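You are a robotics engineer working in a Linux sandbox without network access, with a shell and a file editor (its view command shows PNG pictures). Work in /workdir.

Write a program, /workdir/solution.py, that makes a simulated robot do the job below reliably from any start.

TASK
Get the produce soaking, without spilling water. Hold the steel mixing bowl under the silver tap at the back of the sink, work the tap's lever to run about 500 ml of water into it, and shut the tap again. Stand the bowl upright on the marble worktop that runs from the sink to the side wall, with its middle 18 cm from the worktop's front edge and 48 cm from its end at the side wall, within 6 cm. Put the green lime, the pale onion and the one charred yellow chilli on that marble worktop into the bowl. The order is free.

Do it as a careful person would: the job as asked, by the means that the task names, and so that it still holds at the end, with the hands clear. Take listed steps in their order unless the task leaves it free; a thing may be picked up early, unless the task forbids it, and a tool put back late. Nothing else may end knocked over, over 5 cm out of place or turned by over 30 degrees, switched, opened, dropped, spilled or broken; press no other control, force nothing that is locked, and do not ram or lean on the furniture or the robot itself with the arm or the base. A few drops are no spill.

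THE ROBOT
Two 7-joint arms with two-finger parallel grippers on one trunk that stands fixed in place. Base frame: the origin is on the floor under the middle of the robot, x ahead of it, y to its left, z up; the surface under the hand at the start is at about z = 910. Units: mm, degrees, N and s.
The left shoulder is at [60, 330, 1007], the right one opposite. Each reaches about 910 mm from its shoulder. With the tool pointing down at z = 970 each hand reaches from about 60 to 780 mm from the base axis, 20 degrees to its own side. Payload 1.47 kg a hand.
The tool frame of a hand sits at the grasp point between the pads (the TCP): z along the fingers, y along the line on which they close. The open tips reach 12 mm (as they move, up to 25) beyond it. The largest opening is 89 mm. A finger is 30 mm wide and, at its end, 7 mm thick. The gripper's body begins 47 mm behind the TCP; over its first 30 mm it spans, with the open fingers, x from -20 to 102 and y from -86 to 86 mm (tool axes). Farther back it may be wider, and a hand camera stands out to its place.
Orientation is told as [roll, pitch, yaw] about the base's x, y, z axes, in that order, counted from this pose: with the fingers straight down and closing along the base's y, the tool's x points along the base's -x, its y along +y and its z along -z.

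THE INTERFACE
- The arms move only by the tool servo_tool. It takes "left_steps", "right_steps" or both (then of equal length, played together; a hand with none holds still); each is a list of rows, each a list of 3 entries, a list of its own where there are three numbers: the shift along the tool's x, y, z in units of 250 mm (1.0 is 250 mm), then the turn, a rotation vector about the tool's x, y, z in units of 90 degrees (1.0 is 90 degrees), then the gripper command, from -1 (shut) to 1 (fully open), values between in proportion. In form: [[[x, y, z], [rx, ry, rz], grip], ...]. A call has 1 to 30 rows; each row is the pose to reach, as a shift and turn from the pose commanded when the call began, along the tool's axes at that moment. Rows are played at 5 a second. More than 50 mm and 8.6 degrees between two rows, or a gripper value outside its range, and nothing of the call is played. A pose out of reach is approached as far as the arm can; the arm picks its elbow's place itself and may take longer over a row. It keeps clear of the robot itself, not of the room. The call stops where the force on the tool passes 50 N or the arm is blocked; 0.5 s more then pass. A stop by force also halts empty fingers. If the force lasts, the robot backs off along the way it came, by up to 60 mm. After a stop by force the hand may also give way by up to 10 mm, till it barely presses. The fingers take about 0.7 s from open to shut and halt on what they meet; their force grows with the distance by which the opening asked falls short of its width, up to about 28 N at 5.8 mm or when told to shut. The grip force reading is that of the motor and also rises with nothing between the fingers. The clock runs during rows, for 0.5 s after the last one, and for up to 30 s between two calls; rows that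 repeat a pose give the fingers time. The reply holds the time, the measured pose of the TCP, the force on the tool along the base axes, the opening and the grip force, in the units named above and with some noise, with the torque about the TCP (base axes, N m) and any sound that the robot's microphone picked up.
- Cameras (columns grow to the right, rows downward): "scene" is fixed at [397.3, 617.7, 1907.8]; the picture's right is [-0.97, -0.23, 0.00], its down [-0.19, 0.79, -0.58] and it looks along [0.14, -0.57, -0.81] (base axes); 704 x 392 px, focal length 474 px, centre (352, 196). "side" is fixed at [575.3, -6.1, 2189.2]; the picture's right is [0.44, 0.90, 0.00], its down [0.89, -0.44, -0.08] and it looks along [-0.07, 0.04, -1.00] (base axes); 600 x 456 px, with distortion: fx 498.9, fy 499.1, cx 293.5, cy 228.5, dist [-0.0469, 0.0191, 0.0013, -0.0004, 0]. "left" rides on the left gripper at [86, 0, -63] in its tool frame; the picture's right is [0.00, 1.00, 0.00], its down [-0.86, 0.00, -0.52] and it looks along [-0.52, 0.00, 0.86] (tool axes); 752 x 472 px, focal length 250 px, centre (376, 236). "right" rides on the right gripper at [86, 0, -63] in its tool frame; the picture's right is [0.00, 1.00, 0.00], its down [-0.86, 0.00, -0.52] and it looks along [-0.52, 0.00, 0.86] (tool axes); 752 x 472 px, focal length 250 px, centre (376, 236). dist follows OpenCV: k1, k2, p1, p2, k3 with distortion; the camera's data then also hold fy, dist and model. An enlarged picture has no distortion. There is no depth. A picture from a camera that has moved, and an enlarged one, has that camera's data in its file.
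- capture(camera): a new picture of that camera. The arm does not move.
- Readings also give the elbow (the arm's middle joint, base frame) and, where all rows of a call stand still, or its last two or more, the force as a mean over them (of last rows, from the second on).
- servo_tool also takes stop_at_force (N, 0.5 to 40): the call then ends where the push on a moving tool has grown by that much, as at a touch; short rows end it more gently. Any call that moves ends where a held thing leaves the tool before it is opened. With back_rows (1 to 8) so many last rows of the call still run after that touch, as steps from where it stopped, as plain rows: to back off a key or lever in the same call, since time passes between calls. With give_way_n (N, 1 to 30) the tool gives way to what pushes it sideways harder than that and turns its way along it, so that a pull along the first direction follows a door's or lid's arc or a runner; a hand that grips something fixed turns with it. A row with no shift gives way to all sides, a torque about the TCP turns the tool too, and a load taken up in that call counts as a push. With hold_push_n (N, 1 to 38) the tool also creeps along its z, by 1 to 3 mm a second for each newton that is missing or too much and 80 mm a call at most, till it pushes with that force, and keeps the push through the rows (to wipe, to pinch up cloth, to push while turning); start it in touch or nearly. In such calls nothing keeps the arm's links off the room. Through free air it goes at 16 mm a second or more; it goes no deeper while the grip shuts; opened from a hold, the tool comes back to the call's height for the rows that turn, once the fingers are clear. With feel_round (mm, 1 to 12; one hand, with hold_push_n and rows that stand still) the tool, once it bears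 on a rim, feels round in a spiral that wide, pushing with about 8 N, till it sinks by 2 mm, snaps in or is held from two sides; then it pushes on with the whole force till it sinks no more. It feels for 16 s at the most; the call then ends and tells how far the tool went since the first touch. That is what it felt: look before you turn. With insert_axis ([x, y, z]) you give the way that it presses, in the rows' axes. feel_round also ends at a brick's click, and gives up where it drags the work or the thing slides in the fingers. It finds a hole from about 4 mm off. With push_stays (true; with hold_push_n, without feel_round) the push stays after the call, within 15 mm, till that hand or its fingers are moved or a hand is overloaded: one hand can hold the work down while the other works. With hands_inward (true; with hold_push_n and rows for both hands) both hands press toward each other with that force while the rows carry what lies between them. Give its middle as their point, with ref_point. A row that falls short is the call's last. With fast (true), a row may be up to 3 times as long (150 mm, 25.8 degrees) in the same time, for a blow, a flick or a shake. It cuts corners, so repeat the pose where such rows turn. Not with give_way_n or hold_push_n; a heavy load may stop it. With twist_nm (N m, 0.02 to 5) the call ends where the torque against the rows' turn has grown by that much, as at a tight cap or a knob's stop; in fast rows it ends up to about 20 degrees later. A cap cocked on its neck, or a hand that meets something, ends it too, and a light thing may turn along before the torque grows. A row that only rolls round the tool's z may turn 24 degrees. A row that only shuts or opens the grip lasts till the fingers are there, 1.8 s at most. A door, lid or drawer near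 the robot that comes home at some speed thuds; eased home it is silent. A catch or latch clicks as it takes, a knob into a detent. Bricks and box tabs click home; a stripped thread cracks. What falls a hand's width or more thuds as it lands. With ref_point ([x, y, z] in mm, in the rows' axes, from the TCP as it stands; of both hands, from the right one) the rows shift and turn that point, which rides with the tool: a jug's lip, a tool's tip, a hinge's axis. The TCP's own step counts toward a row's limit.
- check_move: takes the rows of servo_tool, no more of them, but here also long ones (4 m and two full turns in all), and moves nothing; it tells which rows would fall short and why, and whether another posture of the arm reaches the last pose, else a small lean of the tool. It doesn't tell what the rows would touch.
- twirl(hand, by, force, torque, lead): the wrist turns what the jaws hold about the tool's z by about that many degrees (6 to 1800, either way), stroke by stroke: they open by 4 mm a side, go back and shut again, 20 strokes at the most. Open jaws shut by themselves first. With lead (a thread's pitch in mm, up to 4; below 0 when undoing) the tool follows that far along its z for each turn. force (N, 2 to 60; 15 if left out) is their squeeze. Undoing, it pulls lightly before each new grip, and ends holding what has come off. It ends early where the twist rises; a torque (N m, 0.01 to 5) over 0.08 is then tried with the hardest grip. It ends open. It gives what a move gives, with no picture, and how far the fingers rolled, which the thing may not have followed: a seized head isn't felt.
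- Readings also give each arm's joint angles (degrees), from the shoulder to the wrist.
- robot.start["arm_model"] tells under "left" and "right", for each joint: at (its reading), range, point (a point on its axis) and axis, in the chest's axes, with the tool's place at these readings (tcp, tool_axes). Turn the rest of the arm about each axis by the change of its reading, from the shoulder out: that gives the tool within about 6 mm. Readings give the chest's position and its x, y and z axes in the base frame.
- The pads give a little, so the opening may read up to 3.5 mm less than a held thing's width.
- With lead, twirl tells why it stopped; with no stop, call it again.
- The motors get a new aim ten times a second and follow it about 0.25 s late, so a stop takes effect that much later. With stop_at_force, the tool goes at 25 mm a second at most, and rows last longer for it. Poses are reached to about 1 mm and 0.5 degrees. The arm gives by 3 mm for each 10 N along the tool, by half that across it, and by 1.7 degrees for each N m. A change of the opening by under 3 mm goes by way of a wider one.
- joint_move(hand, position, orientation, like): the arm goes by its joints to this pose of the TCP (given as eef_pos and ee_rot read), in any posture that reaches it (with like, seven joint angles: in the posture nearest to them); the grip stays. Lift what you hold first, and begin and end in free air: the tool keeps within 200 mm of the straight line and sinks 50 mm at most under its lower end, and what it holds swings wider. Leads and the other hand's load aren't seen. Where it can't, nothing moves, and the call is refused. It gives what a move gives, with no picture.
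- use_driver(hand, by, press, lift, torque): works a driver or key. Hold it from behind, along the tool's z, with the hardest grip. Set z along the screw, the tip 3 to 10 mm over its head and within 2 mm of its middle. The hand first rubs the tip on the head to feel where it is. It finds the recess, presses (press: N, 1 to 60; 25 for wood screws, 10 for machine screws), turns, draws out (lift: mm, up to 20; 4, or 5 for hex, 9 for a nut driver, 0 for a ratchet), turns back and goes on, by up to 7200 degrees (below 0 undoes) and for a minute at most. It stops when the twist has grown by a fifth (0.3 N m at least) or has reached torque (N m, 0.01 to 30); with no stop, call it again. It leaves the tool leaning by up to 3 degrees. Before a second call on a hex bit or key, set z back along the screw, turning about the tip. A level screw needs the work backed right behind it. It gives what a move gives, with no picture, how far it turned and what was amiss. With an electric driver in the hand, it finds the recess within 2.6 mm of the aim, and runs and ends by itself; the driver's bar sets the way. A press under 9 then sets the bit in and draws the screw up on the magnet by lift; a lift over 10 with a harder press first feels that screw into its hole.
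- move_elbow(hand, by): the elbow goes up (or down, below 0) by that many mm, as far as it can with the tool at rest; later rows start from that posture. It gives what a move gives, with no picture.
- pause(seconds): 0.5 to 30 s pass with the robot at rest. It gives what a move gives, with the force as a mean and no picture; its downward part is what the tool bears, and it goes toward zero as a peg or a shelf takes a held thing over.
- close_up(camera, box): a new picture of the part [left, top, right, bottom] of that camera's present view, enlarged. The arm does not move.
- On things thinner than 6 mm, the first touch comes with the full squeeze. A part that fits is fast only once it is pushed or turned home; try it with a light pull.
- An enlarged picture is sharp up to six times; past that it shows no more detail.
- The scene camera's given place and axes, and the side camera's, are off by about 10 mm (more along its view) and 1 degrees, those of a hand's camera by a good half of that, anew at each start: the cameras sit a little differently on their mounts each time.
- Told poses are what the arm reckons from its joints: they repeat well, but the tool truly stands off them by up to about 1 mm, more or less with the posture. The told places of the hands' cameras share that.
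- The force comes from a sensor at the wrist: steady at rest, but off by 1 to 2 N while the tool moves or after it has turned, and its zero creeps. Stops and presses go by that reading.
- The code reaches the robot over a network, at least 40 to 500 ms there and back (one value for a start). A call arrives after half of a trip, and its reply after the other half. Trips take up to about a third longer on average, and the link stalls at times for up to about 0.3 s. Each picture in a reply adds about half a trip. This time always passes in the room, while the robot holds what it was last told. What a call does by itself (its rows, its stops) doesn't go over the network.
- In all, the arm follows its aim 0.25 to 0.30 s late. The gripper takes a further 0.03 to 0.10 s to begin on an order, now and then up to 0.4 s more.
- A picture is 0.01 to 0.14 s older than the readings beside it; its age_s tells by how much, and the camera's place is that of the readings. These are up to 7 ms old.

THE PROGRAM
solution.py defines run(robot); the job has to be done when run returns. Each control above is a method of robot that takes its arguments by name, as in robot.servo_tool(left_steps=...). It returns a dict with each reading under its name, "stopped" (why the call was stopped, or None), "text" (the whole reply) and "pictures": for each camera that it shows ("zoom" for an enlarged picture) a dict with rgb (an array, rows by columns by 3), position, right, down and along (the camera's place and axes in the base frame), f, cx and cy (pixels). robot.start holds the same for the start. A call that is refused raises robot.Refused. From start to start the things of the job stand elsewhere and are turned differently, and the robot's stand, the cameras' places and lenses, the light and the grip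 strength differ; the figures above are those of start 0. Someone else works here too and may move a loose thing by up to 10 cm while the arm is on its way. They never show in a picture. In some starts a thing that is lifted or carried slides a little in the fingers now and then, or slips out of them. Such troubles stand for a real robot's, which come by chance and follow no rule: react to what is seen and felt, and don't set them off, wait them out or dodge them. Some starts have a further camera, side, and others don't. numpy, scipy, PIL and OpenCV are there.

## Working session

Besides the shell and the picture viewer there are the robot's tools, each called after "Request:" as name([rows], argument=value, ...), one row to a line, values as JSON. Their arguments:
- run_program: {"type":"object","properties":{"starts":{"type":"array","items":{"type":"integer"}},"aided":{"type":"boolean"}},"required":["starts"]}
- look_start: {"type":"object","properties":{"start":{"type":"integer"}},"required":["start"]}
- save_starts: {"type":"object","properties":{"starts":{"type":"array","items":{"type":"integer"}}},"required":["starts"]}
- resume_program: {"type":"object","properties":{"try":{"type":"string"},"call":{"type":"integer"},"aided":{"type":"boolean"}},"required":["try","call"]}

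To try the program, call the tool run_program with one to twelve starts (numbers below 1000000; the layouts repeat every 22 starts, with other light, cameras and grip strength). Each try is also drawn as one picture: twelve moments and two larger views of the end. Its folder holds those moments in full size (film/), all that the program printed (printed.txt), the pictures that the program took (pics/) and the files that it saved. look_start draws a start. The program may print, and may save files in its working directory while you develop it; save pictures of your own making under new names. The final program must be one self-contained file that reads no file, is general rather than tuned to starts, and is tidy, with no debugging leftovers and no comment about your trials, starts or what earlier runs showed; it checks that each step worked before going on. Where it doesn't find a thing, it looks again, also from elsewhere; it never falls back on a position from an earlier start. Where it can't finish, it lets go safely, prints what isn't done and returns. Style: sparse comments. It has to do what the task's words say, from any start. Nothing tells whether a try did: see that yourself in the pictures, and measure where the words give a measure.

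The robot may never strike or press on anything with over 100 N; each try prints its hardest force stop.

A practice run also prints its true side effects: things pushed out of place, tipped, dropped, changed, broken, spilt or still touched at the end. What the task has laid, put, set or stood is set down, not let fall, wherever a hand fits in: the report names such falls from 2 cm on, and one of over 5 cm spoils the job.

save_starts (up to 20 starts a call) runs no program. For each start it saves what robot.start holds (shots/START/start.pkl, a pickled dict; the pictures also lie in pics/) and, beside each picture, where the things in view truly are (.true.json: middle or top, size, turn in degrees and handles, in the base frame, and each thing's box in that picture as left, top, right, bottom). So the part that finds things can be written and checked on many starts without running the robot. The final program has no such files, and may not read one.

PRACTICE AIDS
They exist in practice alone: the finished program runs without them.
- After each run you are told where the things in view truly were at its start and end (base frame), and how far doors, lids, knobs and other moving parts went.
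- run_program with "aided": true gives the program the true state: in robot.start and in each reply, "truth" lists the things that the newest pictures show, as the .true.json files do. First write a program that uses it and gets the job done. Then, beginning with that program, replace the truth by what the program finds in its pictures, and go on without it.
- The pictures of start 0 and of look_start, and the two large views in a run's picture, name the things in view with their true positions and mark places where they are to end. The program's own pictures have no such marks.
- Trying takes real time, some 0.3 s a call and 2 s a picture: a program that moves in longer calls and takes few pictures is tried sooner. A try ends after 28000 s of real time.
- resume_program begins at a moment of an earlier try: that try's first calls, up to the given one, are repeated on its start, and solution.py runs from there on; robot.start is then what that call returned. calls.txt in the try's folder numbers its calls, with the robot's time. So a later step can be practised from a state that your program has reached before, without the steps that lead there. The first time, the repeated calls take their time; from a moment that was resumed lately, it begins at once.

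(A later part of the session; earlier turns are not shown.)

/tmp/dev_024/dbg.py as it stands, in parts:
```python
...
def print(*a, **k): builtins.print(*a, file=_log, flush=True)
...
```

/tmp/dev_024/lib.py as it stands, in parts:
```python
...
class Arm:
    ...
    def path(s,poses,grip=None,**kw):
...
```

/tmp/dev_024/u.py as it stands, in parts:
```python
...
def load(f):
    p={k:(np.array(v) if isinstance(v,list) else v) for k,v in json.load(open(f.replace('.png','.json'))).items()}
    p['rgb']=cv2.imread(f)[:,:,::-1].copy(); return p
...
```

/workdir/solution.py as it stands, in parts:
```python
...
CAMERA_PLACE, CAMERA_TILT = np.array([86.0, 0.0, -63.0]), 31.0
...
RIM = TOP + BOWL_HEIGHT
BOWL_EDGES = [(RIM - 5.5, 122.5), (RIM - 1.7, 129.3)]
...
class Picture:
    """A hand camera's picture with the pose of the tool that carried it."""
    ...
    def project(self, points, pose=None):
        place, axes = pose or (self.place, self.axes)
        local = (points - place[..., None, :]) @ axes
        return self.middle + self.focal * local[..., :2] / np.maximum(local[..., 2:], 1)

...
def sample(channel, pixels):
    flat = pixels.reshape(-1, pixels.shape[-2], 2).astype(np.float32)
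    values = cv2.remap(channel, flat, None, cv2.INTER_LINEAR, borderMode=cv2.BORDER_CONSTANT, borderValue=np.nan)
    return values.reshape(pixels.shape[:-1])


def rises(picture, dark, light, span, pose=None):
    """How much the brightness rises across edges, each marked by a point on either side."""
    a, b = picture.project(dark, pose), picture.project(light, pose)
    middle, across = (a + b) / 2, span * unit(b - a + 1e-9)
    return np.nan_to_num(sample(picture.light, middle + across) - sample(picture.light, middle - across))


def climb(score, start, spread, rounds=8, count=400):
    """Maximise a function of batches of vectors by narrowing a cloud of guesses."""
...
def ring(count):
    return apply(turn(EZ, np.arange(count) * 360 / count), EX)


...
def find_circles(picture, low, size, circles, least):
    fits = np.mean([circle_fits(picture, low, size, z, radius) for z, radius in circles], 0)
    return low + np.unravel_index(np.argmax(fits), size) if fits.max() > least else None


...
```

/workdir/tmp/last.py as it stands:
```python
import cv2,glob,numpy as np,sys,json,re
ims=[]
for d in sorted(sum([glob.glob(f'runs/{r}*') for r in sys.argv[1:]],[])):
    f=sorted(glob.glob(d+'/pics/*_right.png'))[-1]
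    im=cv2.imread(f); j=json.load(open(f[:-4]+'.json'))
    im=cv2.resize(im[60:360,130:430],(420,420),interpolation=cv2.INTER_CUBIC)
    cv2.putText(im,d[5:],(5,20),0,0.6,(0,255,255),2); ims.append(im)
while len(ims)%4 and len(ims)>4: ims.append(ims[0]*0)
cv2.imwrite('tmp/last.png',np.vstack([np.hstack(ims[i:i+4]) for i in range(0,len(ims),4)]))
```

```bash
cd /workdir && python3 tmp/last.py 032 && cp tmp/last.png tmp/last032.png && python3 tmp/last.py 033 && cp tmp/last.png tmp/last033.png; cat tmp/w.py | head -60; cat runs/032_start154845/pics/002_right.json | head -c 1500; echo; head -20 runs/032_start154845/calls.txt | cut -c1-300
```

```text
exec(open('/workdir/dev/ds.py').read())
import re,io,contextlib,warnings; warnings.simplefilter('ignore')
def calib(d):
    L=open(d+'/log.txt').read(); f=lambda s:np.array(s.split(),float)
    if 'seat' in L:
        c=f(re.findall(r'corner \[(.*)\]',L)[-1]); return f(re.findall(r'seat \[(.*)\]',L)[-1]),c[5:],c[:2]
    n=int(d.split('start')[1]); p=startpic(n,'right'); return in_tool(p.place,p.tool)[0]+SH[n,'right'],CO[n][1][1],CO[n][0]
def waterpic(d):
    L=open(d+'/log.txt').read()
    if 'WATER' not in L: return
    k=int(re.findall(r' #(\d+)',L[:L.rindex('WATER')])[-1]); W=float(re.findall(r'WATER (\S+)',L)[-1]); seat,tilt,c=calib(d)
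    f,t=[x for x in runfiles(d) if int(x[1][-8:-5])>k and 'right' in x[0]][0]; p=runpic(f,t); p.place,p.axes=p.mounted(seat,tilt)
    with contextlib.redirect_stdout(io.StringIO()): b=find_bowl(p,Room(c))
    return (p,b,W) if b is not None else None
if __name__=='__main__':
  ims=[]
  for d in sorted(glob.glob('/workdir/runs/01[67]*'))[:12]:
    r=waterpic(d)
    if not r: continue
    p,b,W=r; ims.append(label(cv2.remap(bgr(p),p.project(level_grid(b-110,(220,220),TOP+45,.5)).astype(np.float32),None,cv2.INTER_CUBIC),d[-7:]+' %d'%W))
  mont(ims,4,'tmp/m.png')
{"position": [275.3, -149.9, 1289.1], "right": [0.0053, 1.0, 0.0001], "down": [0.8552, -0.0046, 0.5183], "along": [0.5183, -0.0026, -0.8552], "f": 249.6, "cx": 376.0, "cy": 236.0, "age_s": 0.024}
1 0.2 s capture
2 0.6 s capture
3 6.3 s joint_move
4 7.8 s servo_tool
5 10.8 s joint_move
6 13.2 s joint_move
7 14.5 s servo_tool
8 14.8 s capture
9 18.5 s joint_move
10 18.8 s capture
11 24.6 s servo_tool
12 27.6 s joint_move
13 27.9 s capture
14 29.7 s servo_tool
15 34.5 s servo_tool
16 37.9 s joint_move
17 39.2 s servo_tool
18 39.5 s capture
19 45.6 s servo_tool
20 48.5 s joint_move
```

View /workdir/tmp/last032.png

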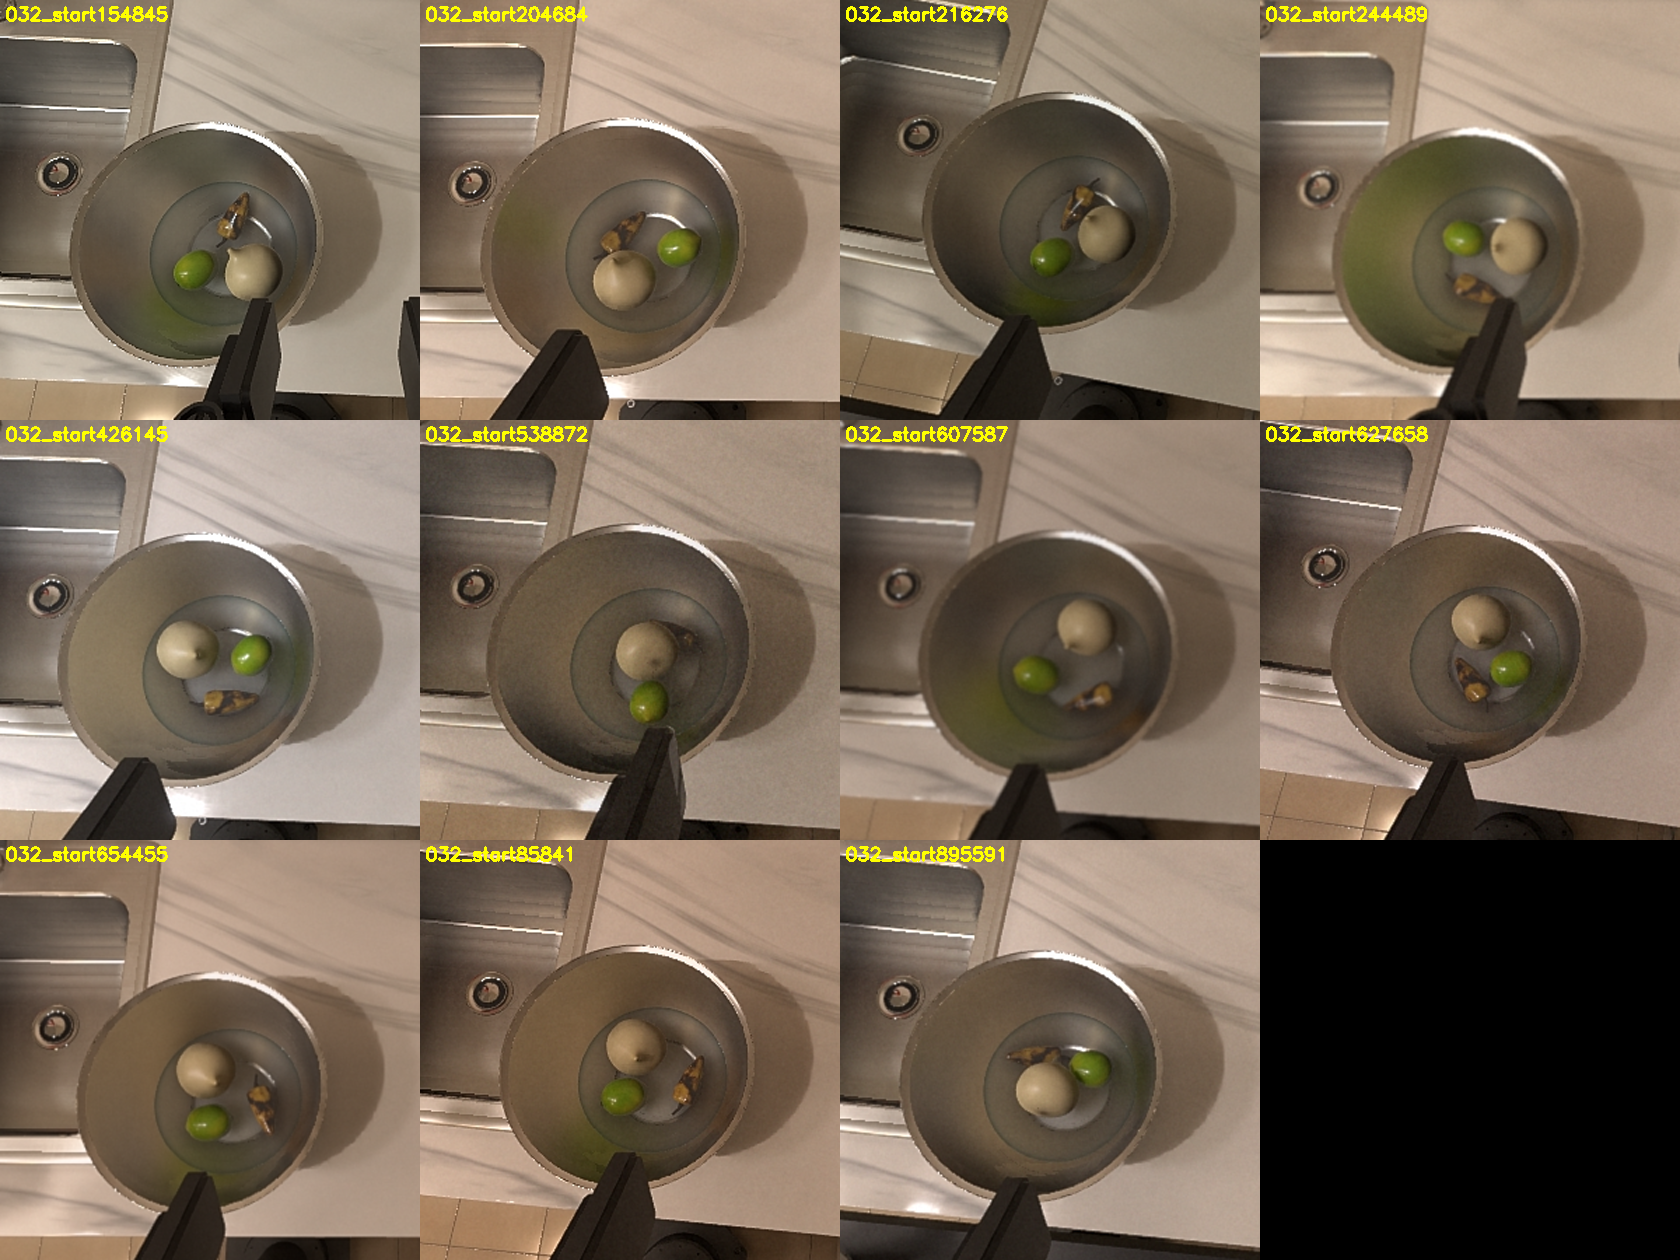

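View /workdir/tmp/last033.png

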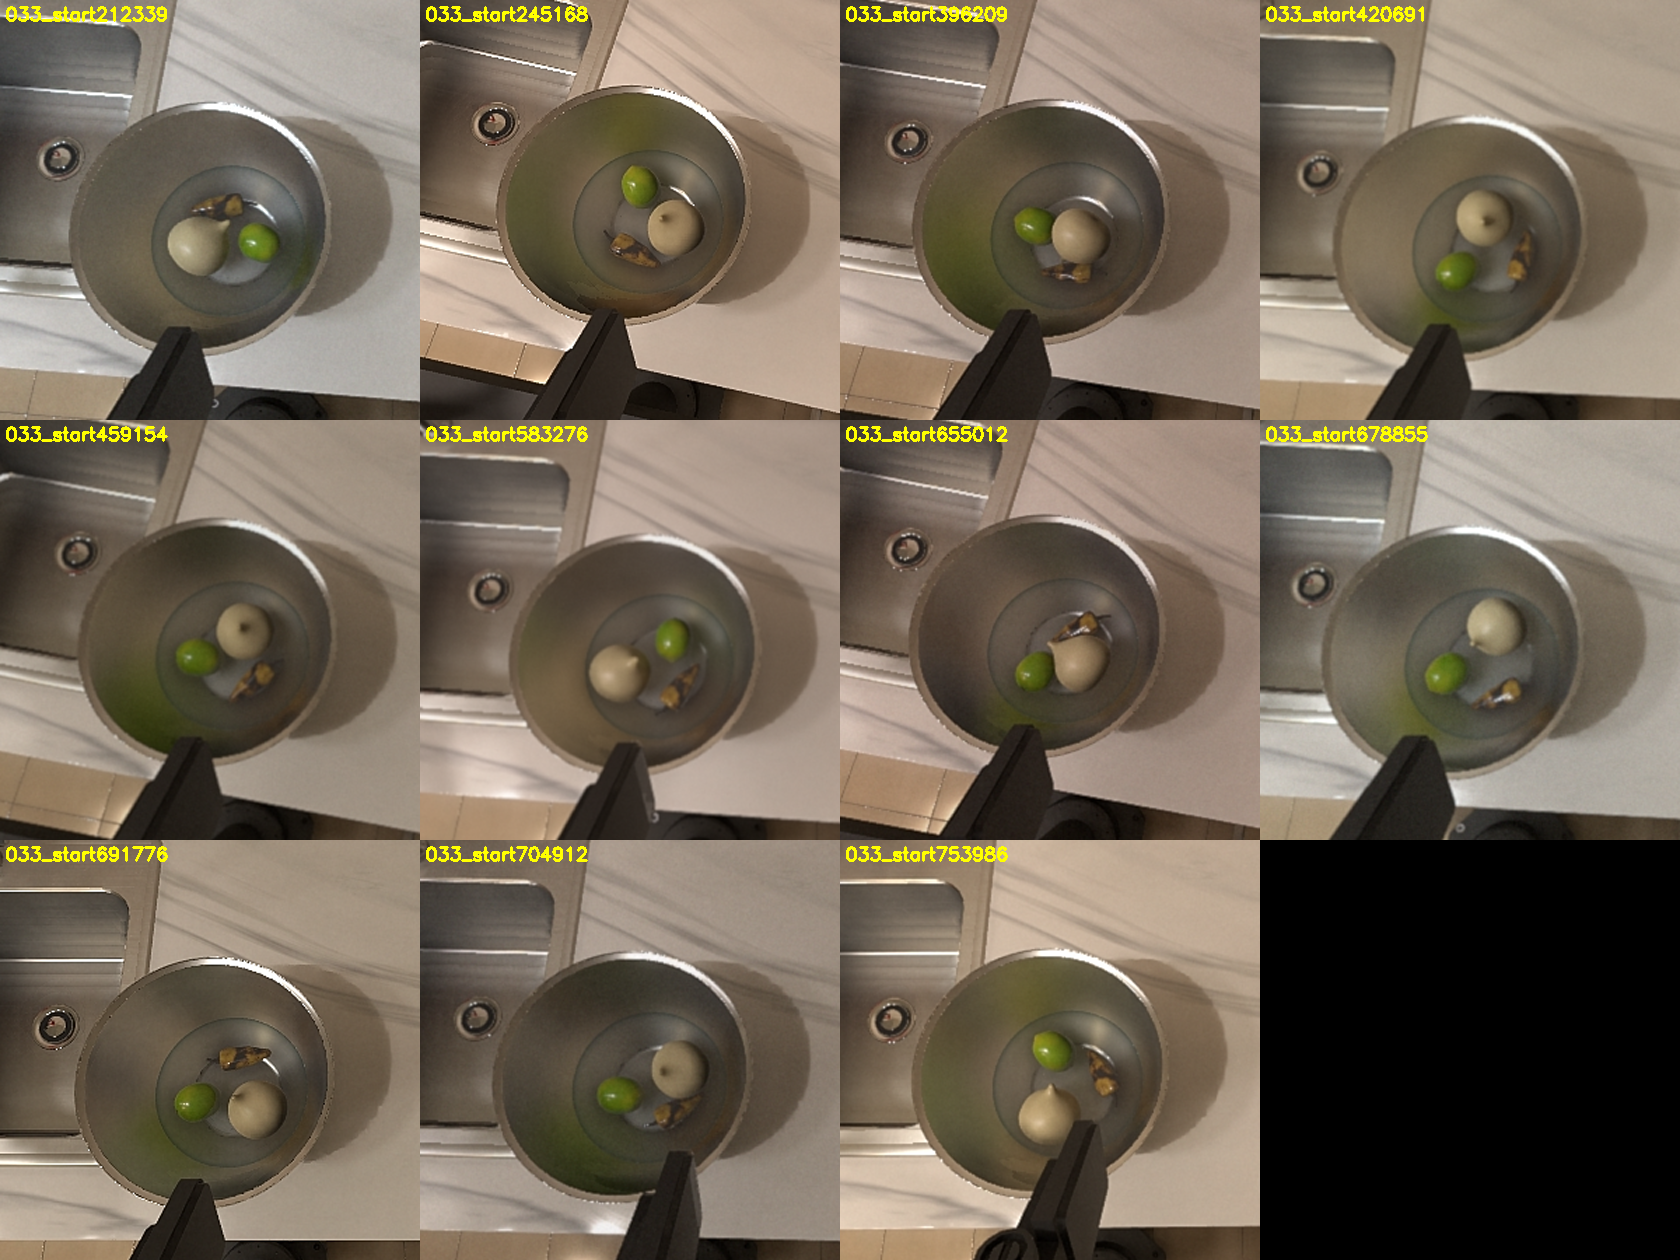

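```bash
cd /workdir && cat > tmp/ring2.py <<'E'
import sys,glob,json,re,warnings; warnings.simplefilter('ignore')
sys.path.insert(0,'/workdir')
from solution import *
def pic(f):
    j=json.load(open(f[:-4]+'.json')); j['rgb']=cv2.imread(f)[...,::-1]
    A=np.column_stack([j['right'],j['down'],j['along']])
    C=np.column_stack([[0,1,0],[-.857,0,-.515],[-.515,0,.857]])
    T=A@C.T
    return Picture(j,(np.array(j['position'])-T@CAMERA_PLACE,T),70)
def rimfit(p,b):
    R=ring(180)
    def sc(G):
        s=0
        for z,r in BOWL_EDGES:
            c=np.column_stack([G[:,0],G[:,1],G[:,2]+z])[:,None]
            s=s+np.abs(np.tanh(6*rises(p,c+R*(r-.1),c+R*(r+.1),1))).mean(1)
        return s
    return climb(sc,[*b,0],[1.5,1.5,3],12)
def ringfit(p,b):
    r_,g_,b_=np.moveaxis(np.log(cv2.GaussianBlur(p.rgb,(0,0),0.7)+6),2,0)
    ch=((g_+b_)/2-r_).astype(np.float32); R=ring(90)
    def sc(G):
        r=G[:,2]; z=b[2]+RIM-137*np.sqrt(1-np.clip(r/121,0,.99)**2)
        c=np.column_stack([G[:,0],G[:,1],z])[:,None]
        v=lambda k:np.nan_to_num(sample(ch,p.project(c+R*(r+k)[:,None,None])))
        return np.tanh(15*(v(-1.0)-v(3.5))).mean(1)+0.5*np.tanh(15*(v(-1)-v(-5))).mean(1)
    g=np.mgrid[-6:7:1.5,-6:7:1.5,74:96:1.0].reshape(3,-1).T+[*b[:2],0]
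    return climb(sc,g[np.argmax(sc(g))],[1,1,.7])
def vol(r):
    d=137*np.sqrt(1-(r/121)**2); z=np.linspace(d,121,200)
    return np.trapezoid(np.pi*121**2*(1-(z/137)**2),z)/1000 if hasattr(np,'trapezoid') else np.trapz(np.pi*121**2*(1-(z/137)**2),z)/1000
for d in sorted(sum([glob.glob(f'/workdir/runs/{r}*') for r in sys.argv[1:]],[])):
    k=sorted(glob.glob(d+'/pics/*_left.png'))[-1]
    rs=[]
    for f in sorted(glob.glob(d+'/pics/*_right.png')):
        if f<k: continue
        p=pic(f)
        if p.place[2]<1350: continue
        b=find_circles(p,np.array([200.,-350]),(560,500),BOWL_EDGES,0.2)
        if b is None: continue
        b3,_=rimfit(p,b); (x,y,r),s=ringfit(p,b3); rs.append(round(float(r),1))
    print(d[14:],rs,'ml ~',round(500+vol(rs[0])-vol(86.6)))
E
python3 tmp/ring2.py 031 032 033
python3 - <<'E'
import numpy as np
E=[(549,-40,685,-220),(500,-89,635,-270),(554,-93,685,-270),(510,-99,635,-270),(510,-44,635,-219),(551,-91,685,-270),(558,-147,685,-320),(509,-145,635,-320),(503,-144,635,-319),(451,-45,585,-220),(401,-87,535,-270),
(462,-92,585,-270),(557,-145,685,-320),(502,-92,635,-270),(511,-92,635,-270),(499,-95,635,-270),(511,-146,635,-320),(504,-94,635,-270),(505,-145,635,-320),(553,-143,685,-320),(508,-48,635,-220),(556,-94,685,-270)]
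E=np.array(E);d=E[:,:2]-E[:,2:];print(d.min(0),d.max(0))
E
python3 - <<'E'
import json,glob
f=sorted(glob.glob('/workdir/shots/0/pics/*scene.true.json')+glob.glob('/workdir/shots/0/*scene.true.json'))[0]
for t in json.load(open(f)) if isinstance(json.load(open(f)),list) else json.load(open(f)).values():
    if 'worktop' in str(t): print(str(t)[:600])
E
```

```text
031_start133868 [86.7, 87.6, 89.4, 92.3] ml ~ 503
031_start214764 [87.3, 88.3, 90.0, 93.3] ml ~ 519
031_start398570 [87.9, 88.9, 90.8, 93.8] ml ~ 537
031_start451588 [86.4, 85.5, 87.9, 88.8, 92.2] ml ~ 495
031_start457846 [87.0, 87.0, 88.4, 90.9, 93.2] ml ~ 511
031_start491240 [87.2, 88.4, 91.6, 93.4] ml ~ 517
031_start492371 [87.1, 88.4, 88.5, 89.5, 92.5, 93.2] ml ~ 514
031_start523947 [86.8, 87.6, 87.8, 89.6, 92.6] ml ~ 505
031_start740573 [86.7, 87.0, 88.0, 91.4, 92.2] ml ~ 503
031_start787084 [87.1, 87.3, 88.0, 89.8, 92.7] ml ~ 514
031_start881792 [87.2, 88.1, 91.1, 93.2] ml ~ 517
032_start154845 [86.5, 87.9, 91.3, 91.9] ml ~ 497
032_start204684 [88.2, 88.0, 89.0, 90.9, 94.3] ml ~ 545
032_start216276 [86.8, 88.1, 88.2, 88.5, 89.2, 92.6] ml ~ 505
032_start244489 [86.4, 87.7, 90.4, 92.3] ml ~ 495
032_start426145 [86.5, 87.9, 89.6, 93.6] ml ~ 497
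032_start538872 [87.9, 88.4, 89.8, 93.1, 94.7] ml ~ 537
032_start607587 [86.8, 87.7, 89.0, 91.8] ml ~ 505
032_start627658 [86.8, 87.7, 89.4, 92.3] ml ~ 505
032_start654455 [86.5, 87.1, 87.6, 88.9, 92.3] ml ~ 497
032_start85841 [86.4, 86.2, 87.1, 88.8, 91.8] ml ~ 495
032_start895591 [86.7, 86.7, 88.3, 87.5, 89.4, 92.4] ml ~ 503
033_start212339 [86.9, 87.4, 88.2, 90.1, 93.8] ml ~ 508
033_start245168 [86.5, 85.9, 87.3, 88.7, 92.5] ml ~ 497
033_start396209 [87.1, 88.3, 88.4, 89.9, 93.2] ml ~ 514
033_start420691 [86.7, 87.7, 89.1, 92.5] ml ~ 503
033_start459154 [86.7, 86.5, 87.9, 89.4, 92.9] ml ~ 503
033_start583276 [86.6, 87.0, 87.7, 89.6, 92.4] ml ~ 500
033_start655012 [87.0, 88.0, 88.4, 89.5, 92.2] ml ~ 511
033_start678855 [87.5, 88.9, 90.5, 93.9] ml ~ 525
033_start691776 [86.8, 87.1, 87.8, 89.3, 92.6] ml ~ 505
033_start704912 [87.4, 88.2, 91.5, 93.5] ml ~ 522
033_start753986 [86.7, 87.6, 90.1, 92.2] ml ~ 503
[-136  171] [-123  183]
[{'name': 'steel mixing bowl', 'centre': [541.0, -62.0, 972.0], 'size': [260.0, 256.0, 125.0], 'yaw': 8.0, 'tilt': 0, 'foot_top_z': [910.0, 1035.0], 'box': [306, 138, 417, 232]}, {'name': 'sink unit worktop', 'top': [585.0, -270.0, 910.0], 'size': [577.0, 596.0], 'yaw': -90.0}, {'name': 'roasted chilli', 'centre': [355.0, -305.0, 920.0], 'size': [88.0, 33.0, 21.0], 'yaw': 103.0, 'tilt': 6, 'foot_top_z': [907.0, 933.0], 'box': [439, 136, 451, 161]}, {'name': 'lime', 'centre': [686.0, -413.0, 934.0], 'corners': [[704.0, -392.0, 936.0], [671.0, -390.0, 929.0], [668.0, -434.0, 931.0], [698.0, -437
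```

View /workdir/runs/033_start396209/film.png

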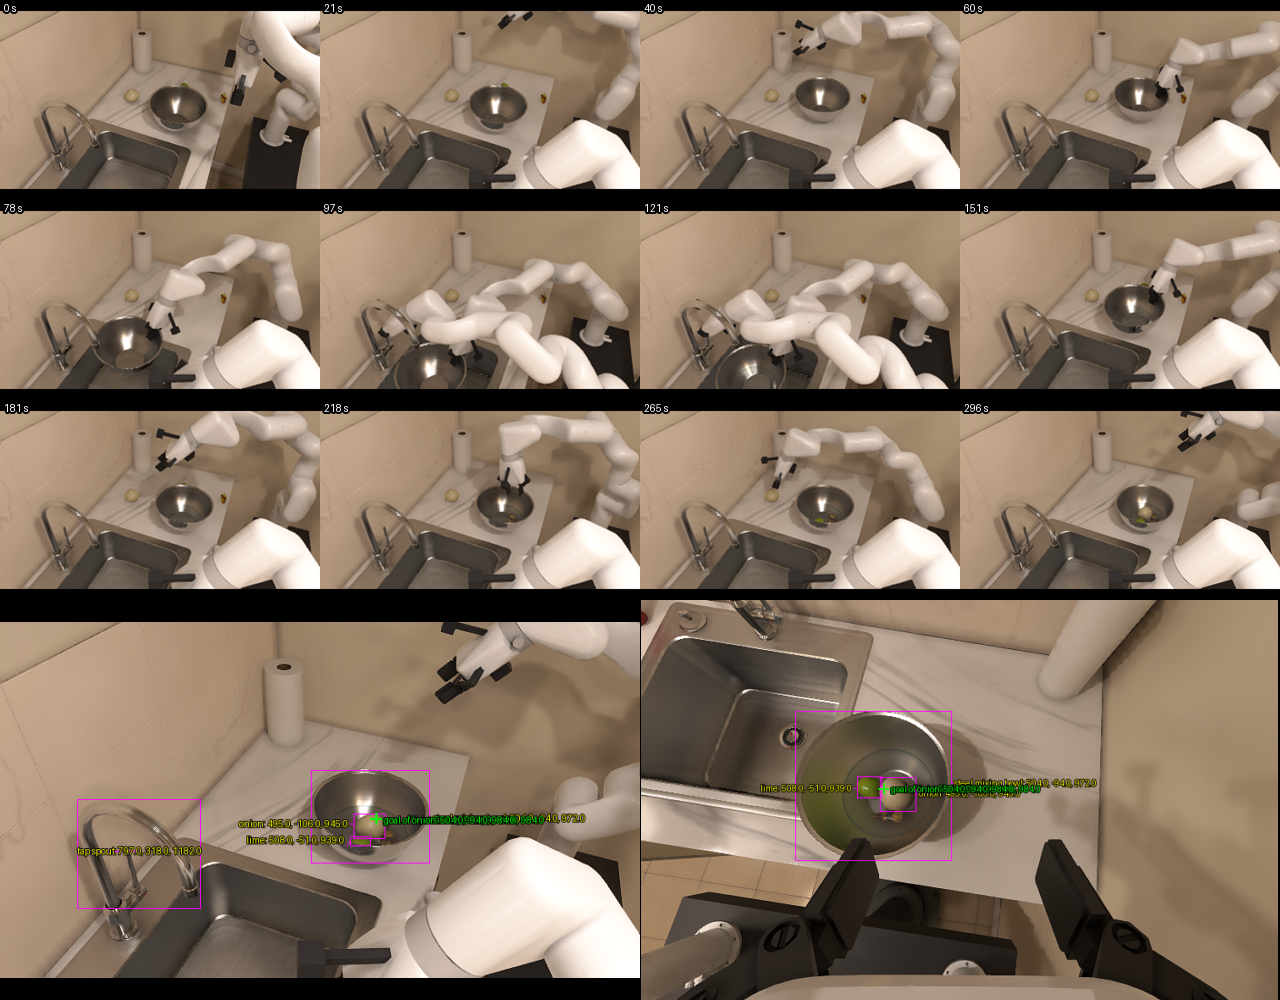

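View /workdir/runs/032_start154845/film.png

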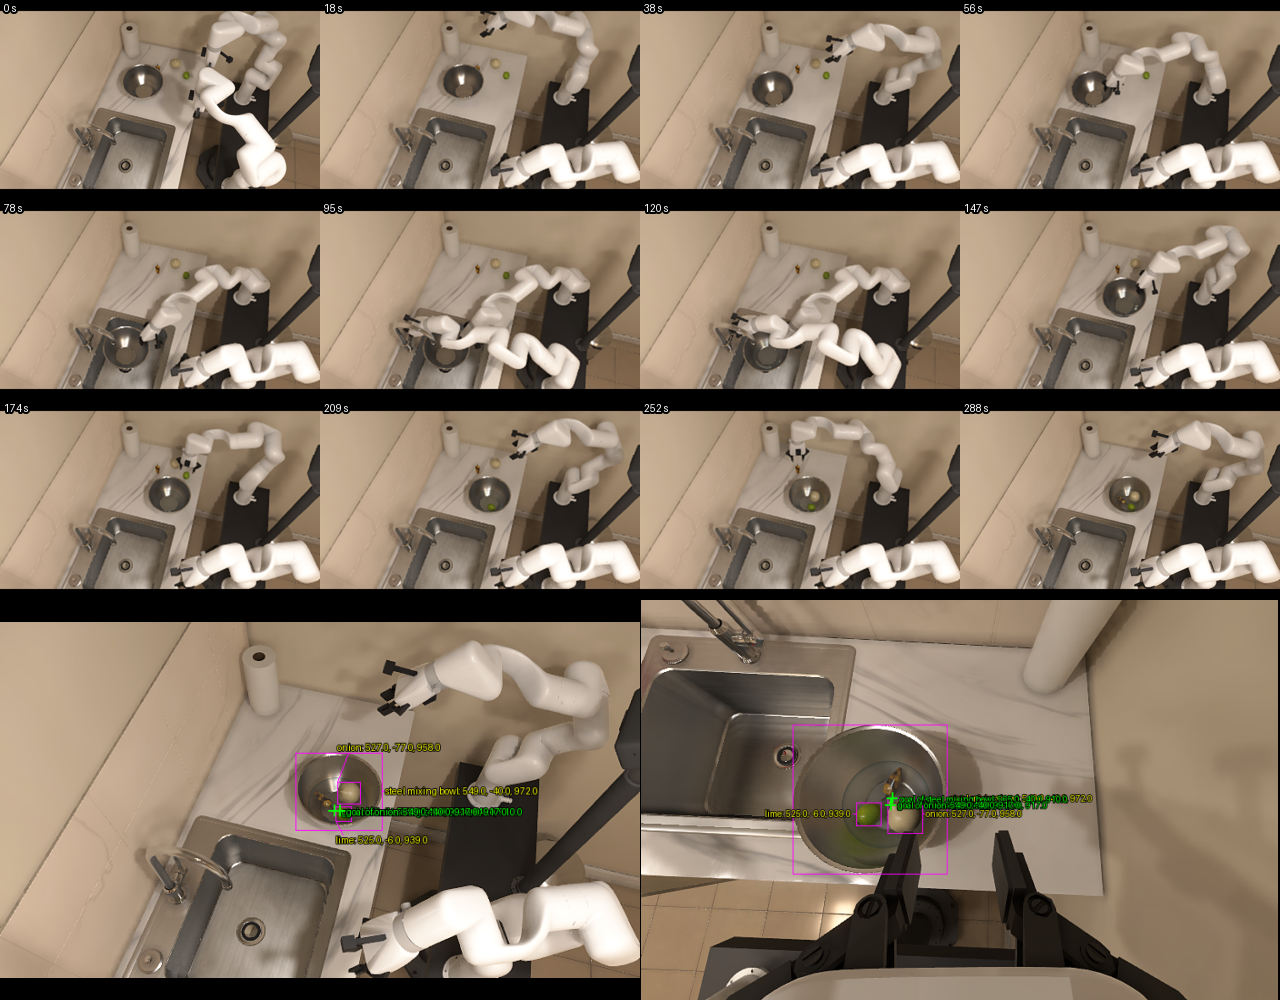

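```bash
cd /workdir && md5sum solution.py runs/033_start212339/solution.py runs/032_start154845/solution.py; grep -c "Not done\|Giving up" runs/03[23]_*/printed.txt | grep -v ":0"
```

```text
3c8af1bc8ce7d39d6743bc00f38202e5  solution.py
3c8af1bc8ce7d39d6743bc00f38202e5  runs/033_start212339/solution.py
3c8af1bc8ce7d39d6743bc00f38202e5  runs/032_start154845/solution.py
```

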